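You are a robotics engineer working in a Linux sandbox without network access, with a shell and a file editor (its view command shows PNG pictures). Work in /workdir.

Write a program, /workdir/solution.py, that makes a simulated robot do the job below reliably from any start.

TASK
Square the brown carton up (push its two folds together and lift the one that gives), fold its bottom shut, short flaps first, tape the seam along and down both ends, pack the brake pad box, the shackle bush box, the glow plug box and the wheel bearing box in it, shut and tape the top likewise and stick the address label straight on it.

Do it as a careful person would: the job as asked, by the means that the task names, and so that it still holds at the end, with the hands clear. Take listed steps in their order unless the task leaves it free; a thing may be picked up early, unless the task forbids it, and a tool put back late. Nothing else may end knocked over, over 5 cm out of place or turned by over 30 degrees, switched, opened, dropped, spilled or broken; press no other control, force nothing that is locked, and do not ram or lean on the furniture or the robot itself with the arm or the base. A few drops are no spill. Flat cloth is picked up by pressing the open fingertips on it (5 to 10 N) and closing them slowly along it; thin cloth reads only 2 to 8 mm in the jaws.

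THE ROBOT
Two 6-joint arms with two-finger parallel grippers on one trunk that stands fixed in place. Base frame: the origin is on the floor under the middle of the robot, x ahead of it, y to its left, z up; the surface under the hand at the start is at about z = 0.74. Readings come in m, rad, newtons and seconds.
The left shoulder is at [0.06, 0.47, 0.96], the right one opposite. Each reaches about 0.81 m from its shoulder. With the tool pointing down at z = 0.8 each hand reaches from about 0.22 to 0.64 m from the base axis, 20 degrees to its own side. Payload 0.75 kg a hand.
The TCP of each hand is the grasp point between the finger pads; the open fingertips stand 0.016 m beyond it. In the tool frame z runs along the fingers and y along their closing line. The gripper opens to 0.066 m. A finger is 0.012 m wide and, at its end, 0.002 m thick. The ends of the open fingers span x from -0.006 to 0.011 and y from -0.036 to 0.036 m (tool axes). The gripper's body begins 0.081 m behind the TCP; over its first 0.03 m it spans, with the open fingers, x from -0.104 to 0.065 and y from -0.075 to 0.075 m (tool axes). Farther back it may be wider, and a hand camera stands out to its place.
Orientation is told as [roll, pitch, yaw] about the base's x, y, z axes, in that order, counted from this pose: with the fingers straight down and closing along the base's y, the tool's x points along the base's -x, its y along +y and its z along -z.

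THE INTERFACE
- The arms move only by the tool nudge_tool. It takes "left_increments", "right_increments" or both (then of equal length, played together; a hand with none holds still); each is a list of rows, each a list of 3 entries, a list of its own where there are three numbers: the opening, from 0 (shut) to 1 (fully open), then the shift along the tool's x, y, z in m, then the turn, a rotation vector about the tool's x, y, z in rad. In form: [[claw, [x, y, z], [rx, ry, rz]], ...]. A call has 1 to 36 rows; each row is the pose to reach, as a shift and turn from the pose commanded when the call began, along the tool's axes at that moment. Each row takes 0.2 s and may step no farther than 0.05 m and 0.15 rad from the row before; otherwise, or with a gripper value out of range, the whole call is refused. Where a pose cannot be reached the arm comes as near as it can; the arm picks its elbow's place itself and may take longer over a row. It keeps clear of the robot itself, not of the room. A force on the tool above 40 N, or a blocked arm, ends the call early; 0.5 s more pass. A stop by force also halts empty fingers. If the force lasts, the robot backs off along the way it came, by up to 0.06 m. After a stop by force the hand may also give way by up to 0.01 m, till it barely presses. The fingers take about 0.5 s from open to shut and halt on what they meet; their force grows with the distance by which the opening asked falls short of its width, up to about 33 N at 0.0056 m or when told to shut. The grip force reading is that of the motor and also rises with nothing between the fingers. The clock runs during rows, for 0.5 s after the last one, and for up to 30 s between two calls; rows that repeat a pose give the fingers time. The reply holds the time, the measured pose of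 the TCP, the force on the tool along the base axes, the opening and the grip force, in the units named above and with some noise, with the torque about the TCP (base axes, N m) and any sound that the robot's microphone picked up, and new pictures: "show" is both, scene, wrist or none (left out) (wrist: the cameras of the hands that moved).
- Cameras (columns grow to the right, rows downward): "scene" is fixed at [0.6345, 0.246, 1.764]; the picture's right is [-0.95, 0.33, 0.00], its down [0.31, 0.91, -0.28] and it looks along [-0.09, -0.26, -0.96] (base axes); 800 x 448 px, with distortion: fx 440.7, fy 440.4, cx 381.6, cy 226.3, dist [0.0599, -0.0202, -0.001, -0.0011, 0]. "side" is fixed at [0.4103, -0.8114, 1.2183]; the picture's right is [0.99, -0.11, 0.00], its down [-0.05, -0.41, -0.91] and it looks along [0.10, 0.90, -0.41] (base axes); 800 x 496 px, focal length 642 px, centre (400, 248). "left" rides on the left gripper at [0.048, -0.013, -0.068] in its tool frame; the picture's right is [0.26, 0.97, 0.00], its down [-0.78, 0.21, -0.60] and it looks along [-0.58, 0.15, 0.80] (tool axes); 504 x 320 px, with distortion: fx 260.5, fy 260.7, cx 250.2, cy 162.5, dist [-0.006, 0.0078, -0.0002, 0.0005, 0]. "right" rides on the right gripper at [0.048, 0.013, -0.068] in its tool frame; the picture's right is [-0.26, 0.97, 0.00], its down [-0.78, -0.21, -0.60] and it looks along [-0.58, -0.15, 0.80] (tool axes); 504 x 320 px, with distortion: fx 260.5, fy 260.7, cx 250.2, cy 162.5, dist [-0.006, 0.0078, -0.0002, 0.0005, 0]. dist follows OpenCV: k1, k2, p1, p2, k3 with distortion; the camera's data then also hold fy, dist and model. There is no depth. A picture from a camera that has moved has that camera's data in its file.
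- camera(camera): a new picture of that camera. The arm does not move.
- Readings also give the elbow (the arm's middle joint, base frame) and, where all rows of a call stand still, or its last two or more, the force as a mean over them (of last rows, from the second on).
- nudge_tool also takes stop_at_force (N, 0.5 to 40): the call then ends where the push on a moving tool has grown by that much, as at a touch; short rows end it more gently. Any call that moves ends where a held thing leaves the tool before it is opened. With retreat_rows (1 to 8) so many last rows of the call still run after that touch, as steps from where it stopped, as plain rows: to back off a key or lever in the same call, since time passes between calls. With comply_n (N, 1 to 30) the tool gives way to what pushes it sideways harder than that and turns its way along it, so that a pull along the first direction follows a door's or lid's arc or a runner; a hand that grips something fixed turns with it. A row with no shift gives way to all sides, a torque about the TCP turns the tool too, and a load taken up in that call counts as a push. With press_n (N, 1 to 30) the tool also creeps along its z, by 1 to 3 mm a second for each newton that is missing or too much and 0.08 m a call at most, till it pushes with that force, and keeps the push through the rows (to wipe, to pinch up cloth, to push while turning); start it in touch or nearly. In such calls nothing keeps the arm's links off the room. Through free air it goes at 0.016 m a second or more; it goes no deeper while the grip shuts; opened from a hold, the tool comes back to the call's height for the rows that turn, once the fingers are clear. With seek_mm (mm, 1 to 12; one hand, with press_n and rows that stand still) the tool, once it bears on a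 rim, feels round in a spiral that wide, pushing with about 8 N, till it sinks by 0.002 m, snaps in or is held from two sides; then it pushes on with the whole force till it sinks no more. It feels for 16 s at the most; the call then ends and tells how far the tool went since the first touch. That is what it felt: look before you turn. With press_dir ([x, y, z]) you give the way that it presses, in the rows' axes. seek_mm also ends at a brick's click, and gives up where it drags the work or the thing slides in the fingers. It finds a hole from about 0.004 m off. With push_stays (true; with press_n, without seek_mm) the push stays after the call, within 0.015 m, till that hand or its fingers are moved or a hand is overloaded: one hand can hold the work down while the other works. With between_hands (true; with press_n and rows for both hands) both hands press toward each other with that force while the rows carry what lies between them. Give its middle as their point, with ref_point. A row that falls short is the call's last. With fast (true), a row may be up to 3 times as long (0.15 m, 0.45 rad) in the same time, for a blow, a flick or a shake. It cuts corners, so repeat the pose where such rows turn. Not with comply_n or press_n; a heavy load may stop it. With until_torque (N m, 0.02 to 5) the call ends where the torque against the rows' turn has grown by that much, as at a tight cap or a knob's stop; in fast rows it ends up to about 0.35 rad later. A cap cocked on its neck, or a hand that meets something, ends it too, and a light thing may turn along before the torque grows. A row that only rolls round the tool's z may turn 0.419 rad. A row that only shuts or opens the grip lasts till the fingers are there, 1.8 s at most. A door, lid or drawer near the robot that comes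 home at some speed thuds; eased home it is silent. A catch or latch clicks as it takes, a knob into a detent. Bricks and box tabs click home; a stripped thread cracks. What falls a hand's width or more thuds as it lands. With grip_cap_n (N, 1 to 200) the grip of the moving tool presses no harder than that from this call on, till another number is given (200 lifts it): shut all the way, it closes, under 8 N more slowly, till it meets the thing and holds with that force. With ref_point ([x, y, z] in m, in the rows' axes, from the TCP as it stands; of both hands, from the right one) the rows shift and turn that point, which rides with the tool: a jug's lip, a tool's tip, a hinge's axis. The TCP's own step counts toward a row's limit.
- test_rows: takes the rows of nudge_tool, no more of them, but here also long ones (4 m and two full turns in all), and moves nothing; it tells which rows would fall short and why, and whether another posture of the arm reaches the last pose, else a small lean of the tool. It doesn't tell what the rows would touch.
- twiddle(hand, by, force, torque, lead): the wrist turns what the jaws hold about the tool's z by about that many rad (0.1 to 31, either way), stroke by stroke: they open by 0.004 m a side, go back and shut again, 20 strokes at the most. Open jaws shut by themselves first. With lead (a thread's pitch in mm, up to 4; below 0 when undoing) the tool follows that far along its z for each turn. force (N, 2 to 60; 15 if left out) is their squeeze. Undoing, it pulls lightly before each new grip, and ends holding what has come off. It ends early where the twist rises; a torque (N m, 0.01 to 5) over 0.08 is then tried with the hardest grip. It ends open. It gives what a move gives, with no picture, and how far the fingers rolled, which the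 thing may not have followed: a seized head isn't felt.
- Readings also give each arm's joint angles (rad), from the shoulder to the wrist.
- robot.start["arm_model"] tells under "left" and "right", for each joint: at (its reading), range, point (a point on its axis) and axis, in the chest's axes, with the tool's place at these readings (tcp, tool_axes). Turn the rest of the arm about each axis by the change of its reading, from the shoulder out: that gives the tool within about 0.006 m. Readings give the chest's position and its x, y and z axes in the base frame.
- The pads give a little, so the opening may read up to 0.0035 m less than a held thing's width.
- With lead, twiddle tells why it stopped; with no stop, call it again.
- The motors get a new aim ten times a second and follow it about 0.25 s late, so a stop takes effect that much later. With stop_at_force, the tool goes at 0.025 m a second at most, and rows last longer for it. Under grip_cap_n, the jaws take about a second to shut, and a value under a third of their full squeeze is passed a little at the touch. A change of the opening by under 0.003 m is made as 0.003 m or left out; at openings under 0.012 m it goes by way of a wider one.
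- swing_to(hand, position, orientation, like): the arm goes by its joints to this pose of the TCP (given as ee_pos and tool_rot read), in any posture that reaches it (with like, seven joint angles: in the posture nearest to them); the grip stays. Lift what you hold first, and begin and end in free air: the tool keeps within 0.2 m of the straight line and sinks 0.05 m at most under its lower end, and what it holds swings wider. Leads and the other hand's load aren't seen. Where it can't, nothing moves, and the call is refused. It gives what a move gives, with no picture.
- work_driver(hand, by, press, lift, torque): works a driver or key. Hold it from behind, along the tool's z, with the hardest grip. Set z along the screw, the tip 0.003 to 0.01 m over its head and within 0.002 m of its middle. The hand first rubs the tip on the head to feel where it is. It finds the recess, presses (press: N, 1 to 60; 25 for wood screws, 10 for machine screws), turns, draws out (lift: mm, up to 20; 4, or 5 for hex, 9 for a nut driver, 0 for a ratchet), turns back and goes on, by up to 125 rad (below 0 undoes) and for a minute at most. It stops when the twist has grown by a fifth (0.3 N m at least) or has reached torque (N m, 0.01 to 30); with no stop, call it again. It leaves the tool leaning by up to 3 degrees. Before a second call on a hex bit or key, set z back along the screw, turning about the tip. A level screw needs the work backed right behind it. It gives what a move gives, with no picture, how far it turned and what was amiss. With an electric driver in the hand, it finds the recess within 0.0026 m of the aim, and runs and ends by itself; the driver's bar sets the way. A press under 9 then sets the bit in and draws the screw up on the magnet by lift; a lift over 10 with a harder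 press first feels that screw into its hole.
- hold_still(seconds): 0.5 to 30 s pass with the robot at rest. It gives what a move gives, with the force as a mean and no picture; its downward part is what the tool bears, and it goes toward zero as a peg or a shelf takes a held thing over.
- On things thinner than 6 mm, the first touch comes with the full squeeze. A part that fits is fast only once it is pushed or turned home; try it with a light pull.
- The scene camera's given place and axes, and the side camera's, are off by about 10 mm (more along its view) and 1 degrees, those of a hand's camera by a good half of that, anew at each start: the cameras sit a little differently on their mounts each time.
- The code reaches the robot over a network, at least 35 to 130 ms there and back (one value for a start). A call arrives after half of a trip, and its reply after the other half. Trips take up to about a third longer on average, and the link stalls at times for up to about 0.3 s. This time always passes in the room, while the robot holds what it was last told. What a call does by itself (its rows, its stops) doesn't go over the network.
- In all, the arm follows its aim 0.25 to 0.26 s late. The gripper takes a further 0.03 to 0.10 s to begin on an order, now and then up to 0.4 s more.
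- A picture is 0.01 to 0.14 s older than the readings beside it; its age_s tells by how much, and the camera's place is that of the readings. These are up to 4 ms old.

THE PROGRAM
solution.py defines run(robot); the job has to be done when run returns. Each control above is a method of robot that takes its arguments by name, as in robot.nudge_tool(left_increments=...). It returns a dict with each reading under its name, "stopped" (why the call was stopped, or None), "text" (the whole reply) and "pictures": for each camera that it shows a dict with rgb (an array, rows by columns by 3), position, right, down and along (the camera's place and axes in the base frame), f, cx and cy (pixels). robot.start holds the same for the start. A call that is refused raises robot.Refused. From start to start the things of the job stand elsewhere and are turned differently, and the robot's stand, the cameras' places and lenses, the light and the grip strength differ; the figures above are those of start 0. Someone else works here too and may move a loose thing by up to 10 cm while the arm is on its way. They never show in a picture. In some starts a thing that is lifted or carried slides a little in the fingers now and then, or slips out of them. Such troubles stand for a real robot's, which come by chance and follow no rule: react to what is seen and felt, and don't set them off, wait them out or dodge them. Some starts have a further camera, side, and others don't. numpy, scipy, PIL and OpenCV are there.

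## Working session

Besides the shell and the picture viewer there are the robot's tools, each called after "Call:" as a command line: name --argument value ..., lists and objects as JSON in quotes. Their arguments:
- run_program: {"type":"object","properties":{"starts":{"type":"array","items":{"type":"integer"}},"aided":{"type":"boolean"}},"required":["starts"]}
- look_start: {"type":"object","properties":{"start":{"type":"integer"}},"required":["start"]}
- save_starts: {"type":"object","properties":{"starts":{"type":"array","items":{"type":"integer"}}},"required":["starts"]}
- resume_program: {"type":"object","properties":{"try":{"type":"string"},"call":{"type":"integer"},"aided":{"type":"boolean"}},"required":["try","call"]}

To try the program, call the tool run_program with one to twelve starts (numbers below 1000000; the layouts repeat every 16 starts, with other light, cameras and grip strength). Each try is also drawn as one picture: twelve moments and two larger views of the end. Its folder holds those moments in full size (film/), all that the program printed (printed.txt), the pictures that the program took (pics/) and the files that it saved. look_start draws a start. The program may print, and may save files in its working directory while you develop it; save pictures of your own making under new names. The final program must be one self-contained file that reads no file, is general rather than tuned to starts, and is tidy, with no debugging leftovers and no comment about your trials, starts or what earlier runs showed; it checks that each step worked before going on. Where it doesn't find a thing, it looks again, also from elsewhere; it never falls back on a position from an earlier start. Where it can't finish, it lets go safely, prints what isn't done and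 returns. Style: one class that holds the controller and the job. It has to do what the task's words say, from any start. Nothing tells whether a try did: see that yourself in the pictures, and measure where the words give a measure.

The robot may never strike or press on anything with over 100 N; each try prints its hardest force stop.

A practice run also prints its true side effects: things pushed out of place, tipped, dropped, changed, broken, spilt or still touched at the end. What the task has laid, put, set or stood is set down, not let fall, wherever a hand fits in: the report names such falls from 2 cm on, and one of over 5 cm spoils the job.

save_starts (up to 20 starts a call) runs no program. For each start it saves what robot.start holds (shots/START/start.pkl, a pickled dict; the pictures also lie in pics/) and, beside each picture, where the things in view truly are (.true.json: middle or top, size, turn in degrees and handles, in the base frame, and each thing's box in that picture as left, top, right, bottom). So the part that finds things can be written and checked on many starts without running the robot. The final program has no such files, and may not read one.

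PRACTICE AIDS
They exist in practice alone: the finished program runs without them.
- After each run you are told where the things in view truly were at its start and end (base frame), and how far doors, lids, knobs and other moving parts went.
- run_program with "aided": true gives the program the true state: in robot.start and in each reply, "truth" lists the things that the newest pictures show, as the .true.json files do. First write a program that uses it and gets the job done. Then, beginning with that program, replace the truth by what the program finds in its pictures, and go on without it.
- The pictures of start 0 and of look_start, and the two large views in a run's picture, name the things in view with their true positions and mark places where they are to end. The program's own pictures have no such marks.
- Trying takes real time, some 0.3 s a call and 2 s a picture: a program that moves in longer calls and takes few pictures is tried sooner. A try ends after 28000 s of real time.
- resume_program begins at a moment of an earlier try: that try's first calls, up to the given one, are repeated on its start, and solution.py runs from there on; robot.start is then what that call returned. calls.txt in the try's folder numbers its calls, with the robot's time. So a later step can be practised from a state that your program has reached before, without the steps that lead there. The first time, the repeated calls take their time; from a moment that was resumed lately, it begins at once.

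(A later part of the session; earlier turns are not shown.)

```bash
cd /workdir; cat dev/core.py
```

```text
import numpy as np, cv2
from scipy.spatial.transform import Rotation as Rot

HANDS = ("left", "right")
DOWN = np.diag([-1.0, 1.0, -1.0])
LINK_TO_TOOL = np.array([[0.0, 0, 1], [0, 1, 0], [-1, 0, 0]])
X, Y, Z = np.eye(3)
rad = np.radians
def unit(v):
    v = np.asarray(v, float)
    return v / np.linalg.norm(v)
def turn(axis, angle):
    return Rot.from_rotvec(unit(axis) * angle).as_matrix()
def rotvec(R):
    return Rot.from_matrix(R).as_rotvec()
def tool_axes(z, y):
    z = unit(z); y = unit(np.asarray(y, float) - z * np.dot(y, z))
    return np.column_stack([np.cross(y, z), y, z])
def rpy2R(r): return Rot.from_euler('xyz', r).as_matrix() @ DOWN
def R2rpy(R): return Rot.from_matrix(R @ DOWN).as_euler('xyz')
def Rx(a): c,s=np.cos(a),np.sin(a); return np.array([[1,0,0],[0,c,-s],[0,s,c]])
def Ry(a): c,s=np.cos(a),np.sin(a); return np.array([[c,0,s],[0,1,0],[-s,0,c]])
def Rz(a): c,s=np.cos(a),np.sin(a); return np.array([[c,-s,0],[s,c,0],[0,0,1]])
SH={'left':np.array([0.06,0.47,0.96]),'right':np.array([0.06,-0.47,0.96])}
LO=np.array([-3.054,-1.815,0.035,-3.054,-1.8326,-3.054]); HI=np.array([3.054,1.2217,3.1067,3.054,2.199,3.054])
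def sgn(h): return np.array([-1,1,1,-1,1,-1.]) if h=='left' else np.ones(6)
def q6(q7): return np.delete(np.array(q7,float),2)
def fk(h,q,full=False):
    a=q*sgn(h); R=Rz(a[0])@Ry(a[1]); e=SH[h]+R@[0.06,0,0.3]; R=R@Ry(a[2]-np.pi/2); w=e+R@[0.3,0,0]
    R=R@Rx(a[3])@Ry(a[4])@Rx(a[5])@LINK_TO_TOOL
    return (w+0.1997*R[:,2],R,e,w) if full else (w+0.1997*R[:,2],R)
def ik_all(h,p,R):
    w=p-0.1997*R[:,2]-SH[h]; a0=np.arctan2(w[1],w[0]); r=np.hypot(w[0],w[1]); d=np.hypot(r,w[2]); L1=np.hypot(0.06,0.3); L2=0.3
    if d>L1+L2-1e-4: return []
    A=np.arccos((L1*L1+d*d-L2*L2)/(2*L1*d)); B=np.arccos((L1*L1+L2*L2-d*d)/(2*L1*L2))
    lean=np.arctan2(r,w[2])-A; a1=lean-np.arctan2(0.06,0.3); a2=np.pi-B+np.arctan2(0.06,0.3)
    M=(Rz(a0)@Ry(a1+a2-np.pi/2)).T@R@LINK_TO_TOOL.T
    out=[]
    for s in (1,-1):
        a4=s*np.arccos(np.clip(M[0,0],-1,1)); a3=np.arctan2(s*M[1,0],-s*M[2,0]); a5=np.arctan2(s*M[0,1],s*M[0,2])
        out.append(np.array([a0,a1,a2,a3,a4,a5])*sgn(h))
    return out
def margin(q): return min((q-LO).min(),(HI-q).min())
def ik(h,p,R,near=None):
    S=[q for q in ik_all(h,np.array(p,float),R) if margin(q)>0]
    if not S: return None
    near=np.array([0,0,0,0,1,0]) if near is None else near
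    return min(S,key=lambda q:np.abs(q-near)[3:].sum())

class Core:
    def __init__(s,robot):
        s.robot=robot; s.last=robot.start; s.calls=0
        s.cmd={h:s.pose(h) for h in HANDS}; s.grip={h:1.0 for h in HANDS}; s.truth={t['name'].replace('brown carton ',''):t for t in robot.start.get('truth',[])}; s.known=dict(s.truth)
    def pose(s,h): return np.array(s.last[h+'_ee_pos']),rpy2R(s.last[h+'_tool_rot'])
    def joints(s,h): return q6(s.last[h+'_joint angles'])
    def force(s,h): return np.array(s.last[h+'_ft_force'])
    def call(s,name,**kw):
        r=getattr(s.robot,name)(**kw); s.calls+=1
        if 'clock' in r: s.last=r
        if 'truth' in r and r.get('pictures'):
            s.truth={t['name'].replace('brown carton ',''):t for t in r['truth']}; s.known.update(s.truth)
        return r
    def notes(s): return [l for l in s.last['text'].split('\n') if not l.startswith(('left_','right_','chest','clock','left joints','right joints','stops so'))]
    def follow(s,ways,step=0.04,tstep=0.14,hold=0,tag='',**kw):
        """ways: {hand:[(p,R[,g]),...]} equal length lists"""
        hs=list(ways); cur={h:s.cmd[h] for h in hs}; g={h:s.grip[h] for h in hs}; rows={h:[] for h in hs}
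        for k in range(len(ways[hs[0]])):
            n=1; seg={}
            for h in hs:
                w=ways[h][k]; p=cur[h][0] if w[0] is None else np.array(w[0],float); R=cur[h][1] if w[1] is None else w[1]
                if len(w)>2 and w[2] is not None: g[h]=w[2]
                rv=rotvec(R@cur[h][1].T); seg[h]=(p,R,rv)
                n=max(n,int(np.ceil(np.linalg.norm(p-cur[h][0])/step-1e-6)),int(np.ceil(np.linalg.norm(rv)/tstep-1e-6)))
            for h in hs:
                p,R,rv=seg[h]
                for i in range(1,n+1): rows[h].append((cur[h][0]+(p-cur[h][0])*i/n,Rot.from_rotvec(rv*i/n).as_matrix()@cur[h][1],g[h]))
                cur[h]=(p,R)
        for h in hs: rows[h]+=[rows[h][-1]]*hold
        N=len(rows[hs[0]]); i=0
        while i<N:
            j=min(N,i+36)
            for h in hs:
                for k in range(i,j):
                    if np.linalg.norm(rotvec(s.cmd[h][1].T@rows[h][k][1]))>2.9: j=k; break
            args=dict(kw)
            if j<N: args.pop('show',None)
            for h in hs:
                p0,Ra=s.cmd[h]
                args[h+'_increments']=[[float(gg),[float(x) for x in Ra.T@(p-p0)],[float(x) for x in rotvec(Ra.T@R)]] for p,R,gg in rows[h][i:j]]
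            r=s.call('nudge_tool',**args)
            bad=r['stopped'] or 'out of reach' in r['text']
            for h in hs:
                pm,Rm=s.pose(h)
                if bad and 'measured one' in r['text']: s.cmd[h]=(pm,Rm)
                elif bad:
                    P=[s.cmd[h]]+[x[:2] for x in rows[h][i:j]]; best=None
                    for a,b in zip(P[:-1],P[1:]):
                        d=b[0]-a[0]; t=np.clip(np.dot(pm-a[0],d)/max(d@d,1e-12),0,1); c=a[0]+t*d
                        e=np.linalg.norm(c-pm)+0.1*np.linalg.norm(rotvec(Rm@b[1].T))
                        if best is None or e<best[0]: best=(e,c,Rot.from_rotvec(rotvec(b[1]@a[1].T)*t).as_matrix()@a[1])
                    s.cmd[h]=best[1:]
                else: s.cmd[h]=rows[h][j-1][:2]
                s.grip[h]=rows[h][j-1][2]
                if 'press_n' in kw and not bad:
                    d=s.cmd[h][1]@np.array(kw.get('press_dir',Z),float); s.cmd[h]=(s.cmd[h][0]+d*(np.dot(pm-s.cmd[h][0],d)+kw['press_n']/1500),s.cmd[h][1])
            i=j
            if bad: break
        s.report(hs,tag)
        return s.last
    def report(s,hs,tag=''):
        o=f'{s.calls} t{s.last["clock"]:.0f} {tag}'
        for h in hs:
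            pm,Rm=s.pose(h); o+=f' {h[0]}:{np.round(pm,3).tolist()} e{np.round((pm-s.cmd[h][0])*1000).astype(int).tolist()} F{np.round(s.force(h)).astype(int).tolist()} o{s.last[h+"_opening"]:.4f}'
        n=s.notes()
        s.say(o,*[x[:110] for x in n])
        import pickle
        with open('log.pkl','ab') as f: pickle.dump((s.calls,tag,dict(s.cmd),{k:v for k,v in s.last.items() if k not in('pictures','text')}),f)
    def say(s,*a):
        with open('log.txt','a') as f: print(*a,file=f)
    def save(s):
        import pickle
        pickle.dump({k:v for k,v in s.__dict__.items() if k not in('robot','last')},open(f'state{s.calls}.pkl','wb')); s.say('SAVED',s.calls)
    def load(s,run,n):
        import pickle,glob
        s.__dict__.update(pickle.load(open(glob.glob(f'/workdir/runs/{run}*/state{n}.pkl')[0],'rb'))); s.calls=n
    def go(s,h,p=None,R=None,g=None,**kw): return s.follow({h:[(p,R,g)]},**kw)
    def by(s,h,d,**kw): return s.go(h,s.cmd[h][0]+d,**kw)
    def swing(s,h,p,R,like=None):
        kw={}
        if like is None: like=ik(h,p,R)
        if like is not None: kw['like']=[float(x) for x in np.insert(like,2,0)]
        s.call('swing_to',hand=h,position=[float(x) for x in p],orientation=[float(x) for x in R2rpy(R)],**kw)
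        s.cmd[h]=(np.array(p,float),R); s.report([h],'swing q'+str(np.round(s.joints(h),2).tolist()))
    def settle(s,h,p,R=None,n=2,tol=0.0012):
        for _ in range(n):
            pm,Rm=s.pose(h)
            if np.linalg.norm(pm-p)<tol: break
            s.go(h,s.cmd[h][0]+(p-pm),None if R is None else R@Rm.T@s.cmd[h][1])
    def pic(s,*cams):
        out={c:s.call('camera',camera=c)['pictures'][c] for c in cams}
        for c,p in out.items(): cv2.imwrite(f'p{s.calls:03d}_{c}.jpg',p['rgb'][:,:,::-1])
        return out
    def tell(s,*keys):
        for n,t in s.truth.items():
            if any(k in n for k in keys) or not keys:
                s.say('   ',n,t.get('centre',t.get('top')),*[f'{k}={t[k]}' for k in ('now','yaw','tilt') if k in t])
    def theta(s):
        for n in ('left wall','right wall'):
            if n in s.truth: return s.truth[n]['now']
        if 'back wall' in s.truth: return 180-s.truth['back wall']['now']
        return -1
    def flat(s):
        t=s.known['brown carton']; a=rad(t['yaw']); u=-np.array([np.cos(a),np.sin(a),0]); c=np.array(t['centre']); c[2]=0.74
        return c+0.11*u,u,np.cross(u,Z)
    def angles(s):
        s.say('    ',' '.join(''.join(w[0] for w in n.split())+'=%.0f'%t['now'] for n,t in sorted(s.truth.items(),key=lambda x:x[0].split()[1:]+[x[0]]) if 'now' in t),*[(t['centre'],t['yaw'],t['tilt']) for n,t in s.truth.items() if n=='brown carton'])

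def jac(h,q):
    p,R=fk(h,q); J=np.zeros((6,6))
    for i in range(6):
        d=np.zeros(6); d[i]=1e-5; p2,R2=fk(h,q+d); J[:3,i]=(p2-p)/1e-5; J[3:,i]=rotvec(R2@R.T)/1e-5
    return J
def readlog(run):
    import pickle,glob
    out=[]
    with open(glob.glob(f'/workdir/runs/{run}*/log.pkl')[0],'rb') as f:
        while True:
            try: out.append(pickle.load(f))
            except EOFError: return out
KJ=np.array([75.,250,220,50,110,15])
def lean(h,p,R,F,near=None):
    """command that makes the tool at (p,R) push with F"""
    q=ik(h,p,R,near)
    if q is None: return p,R
    J=jac(h,q); d=J@((J[:3].T@F)/KJ)
    return p+d[:3],Rot.from_rotvec(d[3:]).as_matrix()@R
def fromlog(b,run,n):
    e=[x for x in readlog(run) if x[0]<=n][-1]; b.cmd=e[2]; b.calls=n
    for h in HANDS: b.grip[h]=0.0 if b.last[h+'_gripper_force']>8 else min(1,b.last[h+'_opening']/0.0659)

MASS=9.81*np.array([0.9,0.6,0.9])
def grav(h,q):
    def U(q):
        p,R,e,w=fk(h,q,True); return MASS@[e[2],w[2],(w+0.07*R[:,2])[2]]
    U0=U(q); return np.array([(U(q+1e-5*np.eye(6)[i])-U0)/1e-5 for i in range(6)])
SAG=np.array([0,2.1,2.3,15,8,0])*1e-3; FR0=np.array([4.3,2.5,9.0,4,3.3,7])*1e-3; FR1=np.array([0,1.2,0.1,0,0,0])*1e-3
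class Arm(Core):
    """moves with feed-forward for sag, friction and force; aim[h]=(p,R,F) is the wanted state"""
    def __init__(s,robot):
        super().__init__(robot); s.reset()
        for h in HANDS:
            q=s.joints(h); s.cmd[h]=(fk(h,q+SAG*grav(h,q))[0],DOWN.copy())
    def reset(s):
        s.aim={h:(*s.pose(h),np.zeros(3)) for h in HANDS}; s.q={h:ik(h,*s.pose(h),s.joints(h)) for h in HANDS}; s.side={h:np.zeros(6) for h in HANDS}; s.weight=getattr(s,'weight',{h:0 for h in HANDS})
    def command(s,h,p,R,F):
        q=ik(h,p,R,s.q[h])
        if q is None: s.say('   UNREACHABLE',h,np.round(p,3)); return p,R
        s.side[h]=np.clip(s.side[h]+(q-s.q[h])/0.003,-1,1); s.q[h]=q; G=grav(h,q)
        J=jac(h,q); arm=getattr(s,'arm',{}).get(h,(0*Z,0*Z)); M=np.cross(R@arm[0],F)+np.cross(R@arm[1],s.weight[h]*Z)
        return fk(h,q+SAG*G+s.side[h]*(FR0+FR1*abs(G))+(J[:3].T@(F+s.weight[h]*Z)+J[3:].T@M)/KJ)
    def move(s,ways,step=0.03,tstep=0.12,hold=0,tag='',**kw):
        """ways: {hand:[(p,R[,g[,F]]),...]}"""
        hs=list(ways); out={h:[] for h in hs}
        for k in range(len(ways[hs[0]])):
            n=1; seg={}
            for h in hs:
                w=list(ways[h][k])+[None]*4; a=s.aim[h]
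                p=a[0] if w[0] is None else np.array(w[0],float); R=a[1] if w[1] is None else w[1]; F=np.zeros(3) if w[3] is None else np.array(w[3],float); rv=rotvec(R@a[1].T)
                seg[h]=(p,R,F,rv,w[2]); n=max(n,*(int(np.ceil(x-1e-6)) for x in (np.linalg.norm(p-a[0])/step,np.linalg.norm(rv)/tstep,np.linalg.norm(F-a[2])/4)))
            for h in hs:
                p,R,F,rv,g=seg[h]; a=s.aim[h]
                for i in range(1,n+1): t=i/n; out[h].append((*s.command(h,a[0]+(p-a[0])*t,Rot.from_rotvec(rv*t).as_matrix()@a[1],a[2]+(F-a[2])*t),g))
                s.aim[h]=(p,R,F)
        r=s.follow(out,step=0.049,tstep=0.148,hold=hold,tag=tag,**kw)
        if r['stopped'] or 'out of reach' in r['text']:
            for h in hs: s.aim[h]=(*s.pose(h),np.zeros(3)); s.q[h]=s.joints(h)
        return r
    def to(s,h,p=None,R=None,g=None,F=None,**kw): return s.move({h:[(p,R,g,F)]},**kw)
    def report(s,hs,tag=''):
        o=f'{s.calls} t{s.last["clock"]:.0f} {tag}'
        for h in hs:
            pm,Rm=s.pose(h); o+=f' {h[0]}:{np.round(pm,3).tolist()} e{np.round((pm-s.aim[h][0])*1000).astype(int).tolist()} F{np.round(s.force(h)).astype(int).tolist()} o{s.last[h+"_opening"]:.3f}'
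        s.say(o.replace(', ',','),*[x[:110] for x in s.notes()])
    def swing(s,h,p,R,like=None):
        q=ik(h,p,R,like); s.side[h]=np.sign(q-s.q[h]); s.q[h]=q; s.aim[h]=(np.array(p,float),R,np.zeros(3))
        pc,Rc=s.command(h,p,R,np.zeros(3)); Core.swing(s,h,pc,Rc,q)
    def load(s,run,n):
        s.aim=None; Core.load(s,run,n)
        if s.aim is None: s.reset()

def dense(way,step=0.02,tstep=0.08):
    out=[way[0][:2]]
    for a,b in zip(way[:-1],way[1:]):
        rv=rotvec(b[1]@a[1].T); n=max(1,int(np.linalg.norm(b[0]-a[0])/step)+1,int(np.linalg.norm(rv)/tstep)+1)
        out+=[(a[0]+(b[0]-a[0])*i/n,Rot.from_rotvec(rv*i/n).as_matrix()@a[1]) for i in range(1,n+1)]
    return out
def branches(h,way):
    """(score, q0, margin, least wrist bend, biggest step) of each wrist posture along the way"""
    P=dense(way); out=[]
    for q0 in ik_all(h,*P[0]):
        q=q0; m=margin(q); bend=abs(q[4]); jump=0
        for p,R in P[1:]:
            S=ik_all(h,p,R)
            if not S: m=-9; break
            n=min(S,key=lambda x:np.abs(x-q).sum()); jump=max(jump,np.abs(n-q).max()); q=n; m=min(m,margin(q)); bend=min(bend,abs(q[4]))
        out.append((min(m,bend,0.5)-(jump>1),q0,m,bend,jump,q))
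    return sorted(out,key=lambda x:-x[0])
```

```bash
cd /workdir; cat dev/sfm.py; cat dev/fitarm.py
```

```text
import sys,pickle,glob,json,time; sys.path.insert(0,'/workdir/dev')
from core import *
import scipy.sparse as sp, scipy.sparse.linalg as sla
def Kof(c): return np.array([[c['f'],0,c['cx']],[0,c.get('fy',c['f']),c['cy']],[0,0,1]])
def axes(c):
    U,_,V=np.linalg.svd(np.column_stack([c['right'],c['down'],c['along']])); return U@V
def feats(im,c,mask):
    g=cv2.cvtColor(im,cv2.COLOR_BGR2GRAY); g=cv2.createCLAHE(2,(4,4)).apply(g)
    k,d=cv2.SIFT_create(1500,4,0.02,enable_precise_upscale=True).detectAndCompute(g,mask)
    d=np.sqrt(d/d.sum(1,keepdims=True)); p=np.array([x.pt for x in k])
    return cv2.undistortPoints(p[:,None],Kof(c),np.array(c.get('dist',[0,0,0,0.]),float))[:,0],d.astype(np.float32)
def tracks(F,C):
    par={}
    def find(a):
        while par.setdefault(a,a)!=a: a=par[a]
        return a
    for i in range(len(F)):
        for j in range(i):
            S=F[i][1]@F[j][1].T; o=np.argsort(-S,1)[:,:2]; a=np.arange(len(S)); d=np.sqrt(np.maximum(0,2-2*np.take_along_axis(S,o,1)))
            ok=(d[:,0]<0.8*d[:,1])&(S.argmax(0)[o[:,0]]==a); a=a[ok]; b=o[ok,0]
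            if len(a)<12: continue
            u=np.c_[F[i][0][a],np.ones(len(a))]@C[i][1].T; v=np.c_[F[j][0][b],np.ones(len(a))]@C[j][1].T; t=unit(C[i][0]-C[j][0])
            u/=np.linalg.norm(u,axis=1)[:,None]; v/=np.linalg.norm(v,axis=1)[:,None]
            ok=np.abs(np.cross(u,v)@t)<0.2; a=a[ok]; b=b[ok]
            if len(a)<12: continue
            E,m=cv2.findEssentialMat(F[i][0][a],F[j][0][b],np.eye(3),cv2.RANSAC,0.999,1.2/260)
            if m is None or m.sum()<12: continue
            for x,y in zip(a[m[:,0]>0],b[m[:,0]>0]): par[find((i,x))]=find((j,y))
    T={}
    for a in par: T.setdefault(find(a),[]).append(a)
    return [t for t in T.values() if len(t)>=3 and len({a[0] for a in t})==len(t)]
def ba(C,obs,uv,sig=(0.02,0.1)):
    ci,pi=obs.T; n=len(C); m=pi.max()+1; P=np.array([c[0] for c in C]); R=np.array([c[1] for c in C]); P0,R0=P.copy(),R.copy()
    d=np.einsum('nij,nj->ni',R[ci],np.c_[uv,np.ones(len(uv))]); d/=np.linalg.norm(d,axis=1)[:,None]; A=np.eye(3)-d[:,:,None]*d[:,None]
    AA=np.zeros((m,3,3)); bb=np.zeros((m,3)); np.add.at(AA,pi,A); np.add.at(bb,pi,np.einsum('nij,nj->ni',A,P[ci])); Xp=np.linalg.solve(AA+1e-6*np.eye(3),bb[...,None])[...,0]
    for it,s in enumerate([30]*4+[15]*3+[8]*3+[4]*3+[2]*4+[1]*8):
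        v=np.einsum('nji,nj->ni',R[ci],Xp[pi]-P[ci]); z=np.maximum(v[:,2],0.05); r=(v[:,:2]/z[:,None]-uv)*260; e=np.linalg.norm(r,axis=1); w=np.sqrt(1/(1+(e/s)**2))*(v[:,2]>0.05)*2
        D=np.zeros((len(z),2,3)); D[:,0,0]=D[:,1,1]=260/z; D[:,:,2]=-260*v[:,:2]/z[:,None]**2
        JX=D@R[ci].transpose(0,2,1)*w[:,None,None]; JR=np.cross(JX,(Xp[pi]-P[ci])[:,None]); rows=np.repeat(np.arange(2*len(z)),9)
        cols=np.concatenate([6*ci[:,None]+np.arange(6),6*n+3*pi[:,None]+np.arange(3)],1); J=sp.csr_matrix((np.concatenate([-JX,JR,JX],2).ravel(),(rows,np.repeat(cols,2,0).ravel())),shape=(2*len(z),6*n+3*m))
        pr=np.r_[np.tile(np.repeat(1/np.array(sig)**2,3),n),np.full(3*m,100.)]; x0=np.r_[np.c_[P-P0,Rot.from_matrix(R@R0.transpose(0,2,1)).as_rotvec()].ravel(),np.zeros(3*m)]
        dx=-sla.spsolve((J.T@J+sp.diags(pr)).tocsc(),J.T@(r*w[:,None]).ravel()+pr*x0); dc=dx[:6*n].reshape(n,6)
        P+=dc[:,:3]; R=Rot.from_rotvec(dc[:,3:]).as_matrix()@R; Xp+=dx[6*n:].reshape(m,3)
    return P,R,Xp,e
def solve(cams,ims,masks):
    F=[feats(im,c,mk) for im,c,mk in zip(ims,cams,masks)]; C=[(np.array(c['position']),axes(c)) for c in cams]; T=tracks(F,C)
    obs=np.array([(i,k) for k,t in enumerate(T) for i,_ in t]); uv=np.array([F[i][0][a] for t in T for i,a in t]); P,R,Xp,e=ba(C,obs,uv)
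    print(len(T),'tracks',len(e),'obs median',np.median(e).round(2),'inliers',np.bincount(obs[e<1.5,0],minlength=len(C)))
    return dict(P=P,R=R,X=Xp,e=e,obs=obs,uv=uv,C=C)
def finger_mask(ims): return cv2.erode((np.percentile([im.max(2) for im in ims],75,axis=0)>60).astype(np.uint8),np.ones((9,9)))
if __name__=='__main__':
    for d in sorted(glob.glob(f'/workdir/runs/{sys.argv[1]}*')):
        D=pickle.load(open(d+'/cal.pkl','rb')); ims=[cv2.imread(f) for f in sorted(glob.glob(d+'/pics/*left.png'))[1:]]; t=time.time()
        S=solve([x[0] for x in D],ims,[finger_mask(ims)]*len(ims)); print(time.time()-t); pickle.dump(S,open(d+'/sfm.pkl','wb'))
from sfm import *
from scipy.optimize import least_squares
np.set_printoptions(linewidth=200,suppress=True,precision=2)
def grav2(h,q,off=(-0.015,0,0.07)):
    def U(q):
        p,R,e,w=fk(h,q,True); return MASS@[e[2],w[2],(w+R@off)[2]]
    U0=U(q); return np.array([(U(q+1e-5*np.eye(6)[i])-U0)/1e-5 for i in range(6)])
for d in sorted(glob.glob('/workdir/runs/032*')):
    D=pickle.load(open(d+'/cal.pkl','rb')); S=pickle.load(open(d+'/sfm.pkl','rb')); h='left'
    Q=np.array([q6(x[2]['left_joint angles']) for x in D]); G=np.array([grav2(h,q) for q in Q])
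    p,R=fk(h,Q[0]); mp=R.T@(S['C'][0][0]-p); mR=R.T@S['C'][0][1]; print(d,mp*1000)
    print('fk vs read',np.std([fk(h,q)[0]-x[2]['left_ee_pos'] for q,x in zip(Q,D)],0)*1000)
    def res(x,feat):
        out=[]; A=Rot.from_rotvec(x[:3]).as_matrix(); c=S['P'].mean(0)
        for i,q in enumerate(Q):
            dq=np.r_[0,x[13:18]].copy()
            for k,(j,f) in enumerate(feat): dq[j]+=x[18+k]*f[i]
            p,R=fk(h,q+dq); pc=p+R@(mp+x[7:10]); Rc=R@Rot.from_rotvec(x[10:13]).as_matrix()@mR
            out.append(np.r_[(c+x[3:6]+(1+x[6])*A@(S['P'][i]-c)-pc)*1000,np.degrees(R.T@rotvec(A@S['R'][i]@Rc.T))*3])
        return np.array(out)
    for name,feat in (('off',[]),('comp',[(j,G[:,j]) for j in range(1,6)]),('play',[(j,np.sign(G[:,j])) for j in range(3,6)]),('both',[(j,G[:,j]) for j in range(1,6)]+[(j,np.sign(G[:,j])) for j in range(3,6)])):
        r=least_squares(lambda x:np.r_[res(x,feat).ravel(),x[:7]*10,x[7:10]*200,x[10:13]*50,x[13:18]*10],np.zeros(18+len(feat)),loss='soft_l1',f_scale=1.0); x=r.x; E=res(x,feat)
        print(name,'rms',np.sqrt((E**2).mean(0))/[1,1,1,3,3,3],'gauge',np.degrees(x[:3]),x[3:7]*1000,'mount',x[7:10]*1000,np.degrees(x[10:13]),'\n    off',np.degrees(x[13:18]),'feat',np.degrees(x[18:]))
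        if name=='off':
            for i in np.argsort(G[:,5]): print(Q[i],G[i],E[i]/[1,1,1,3,3,3])
```

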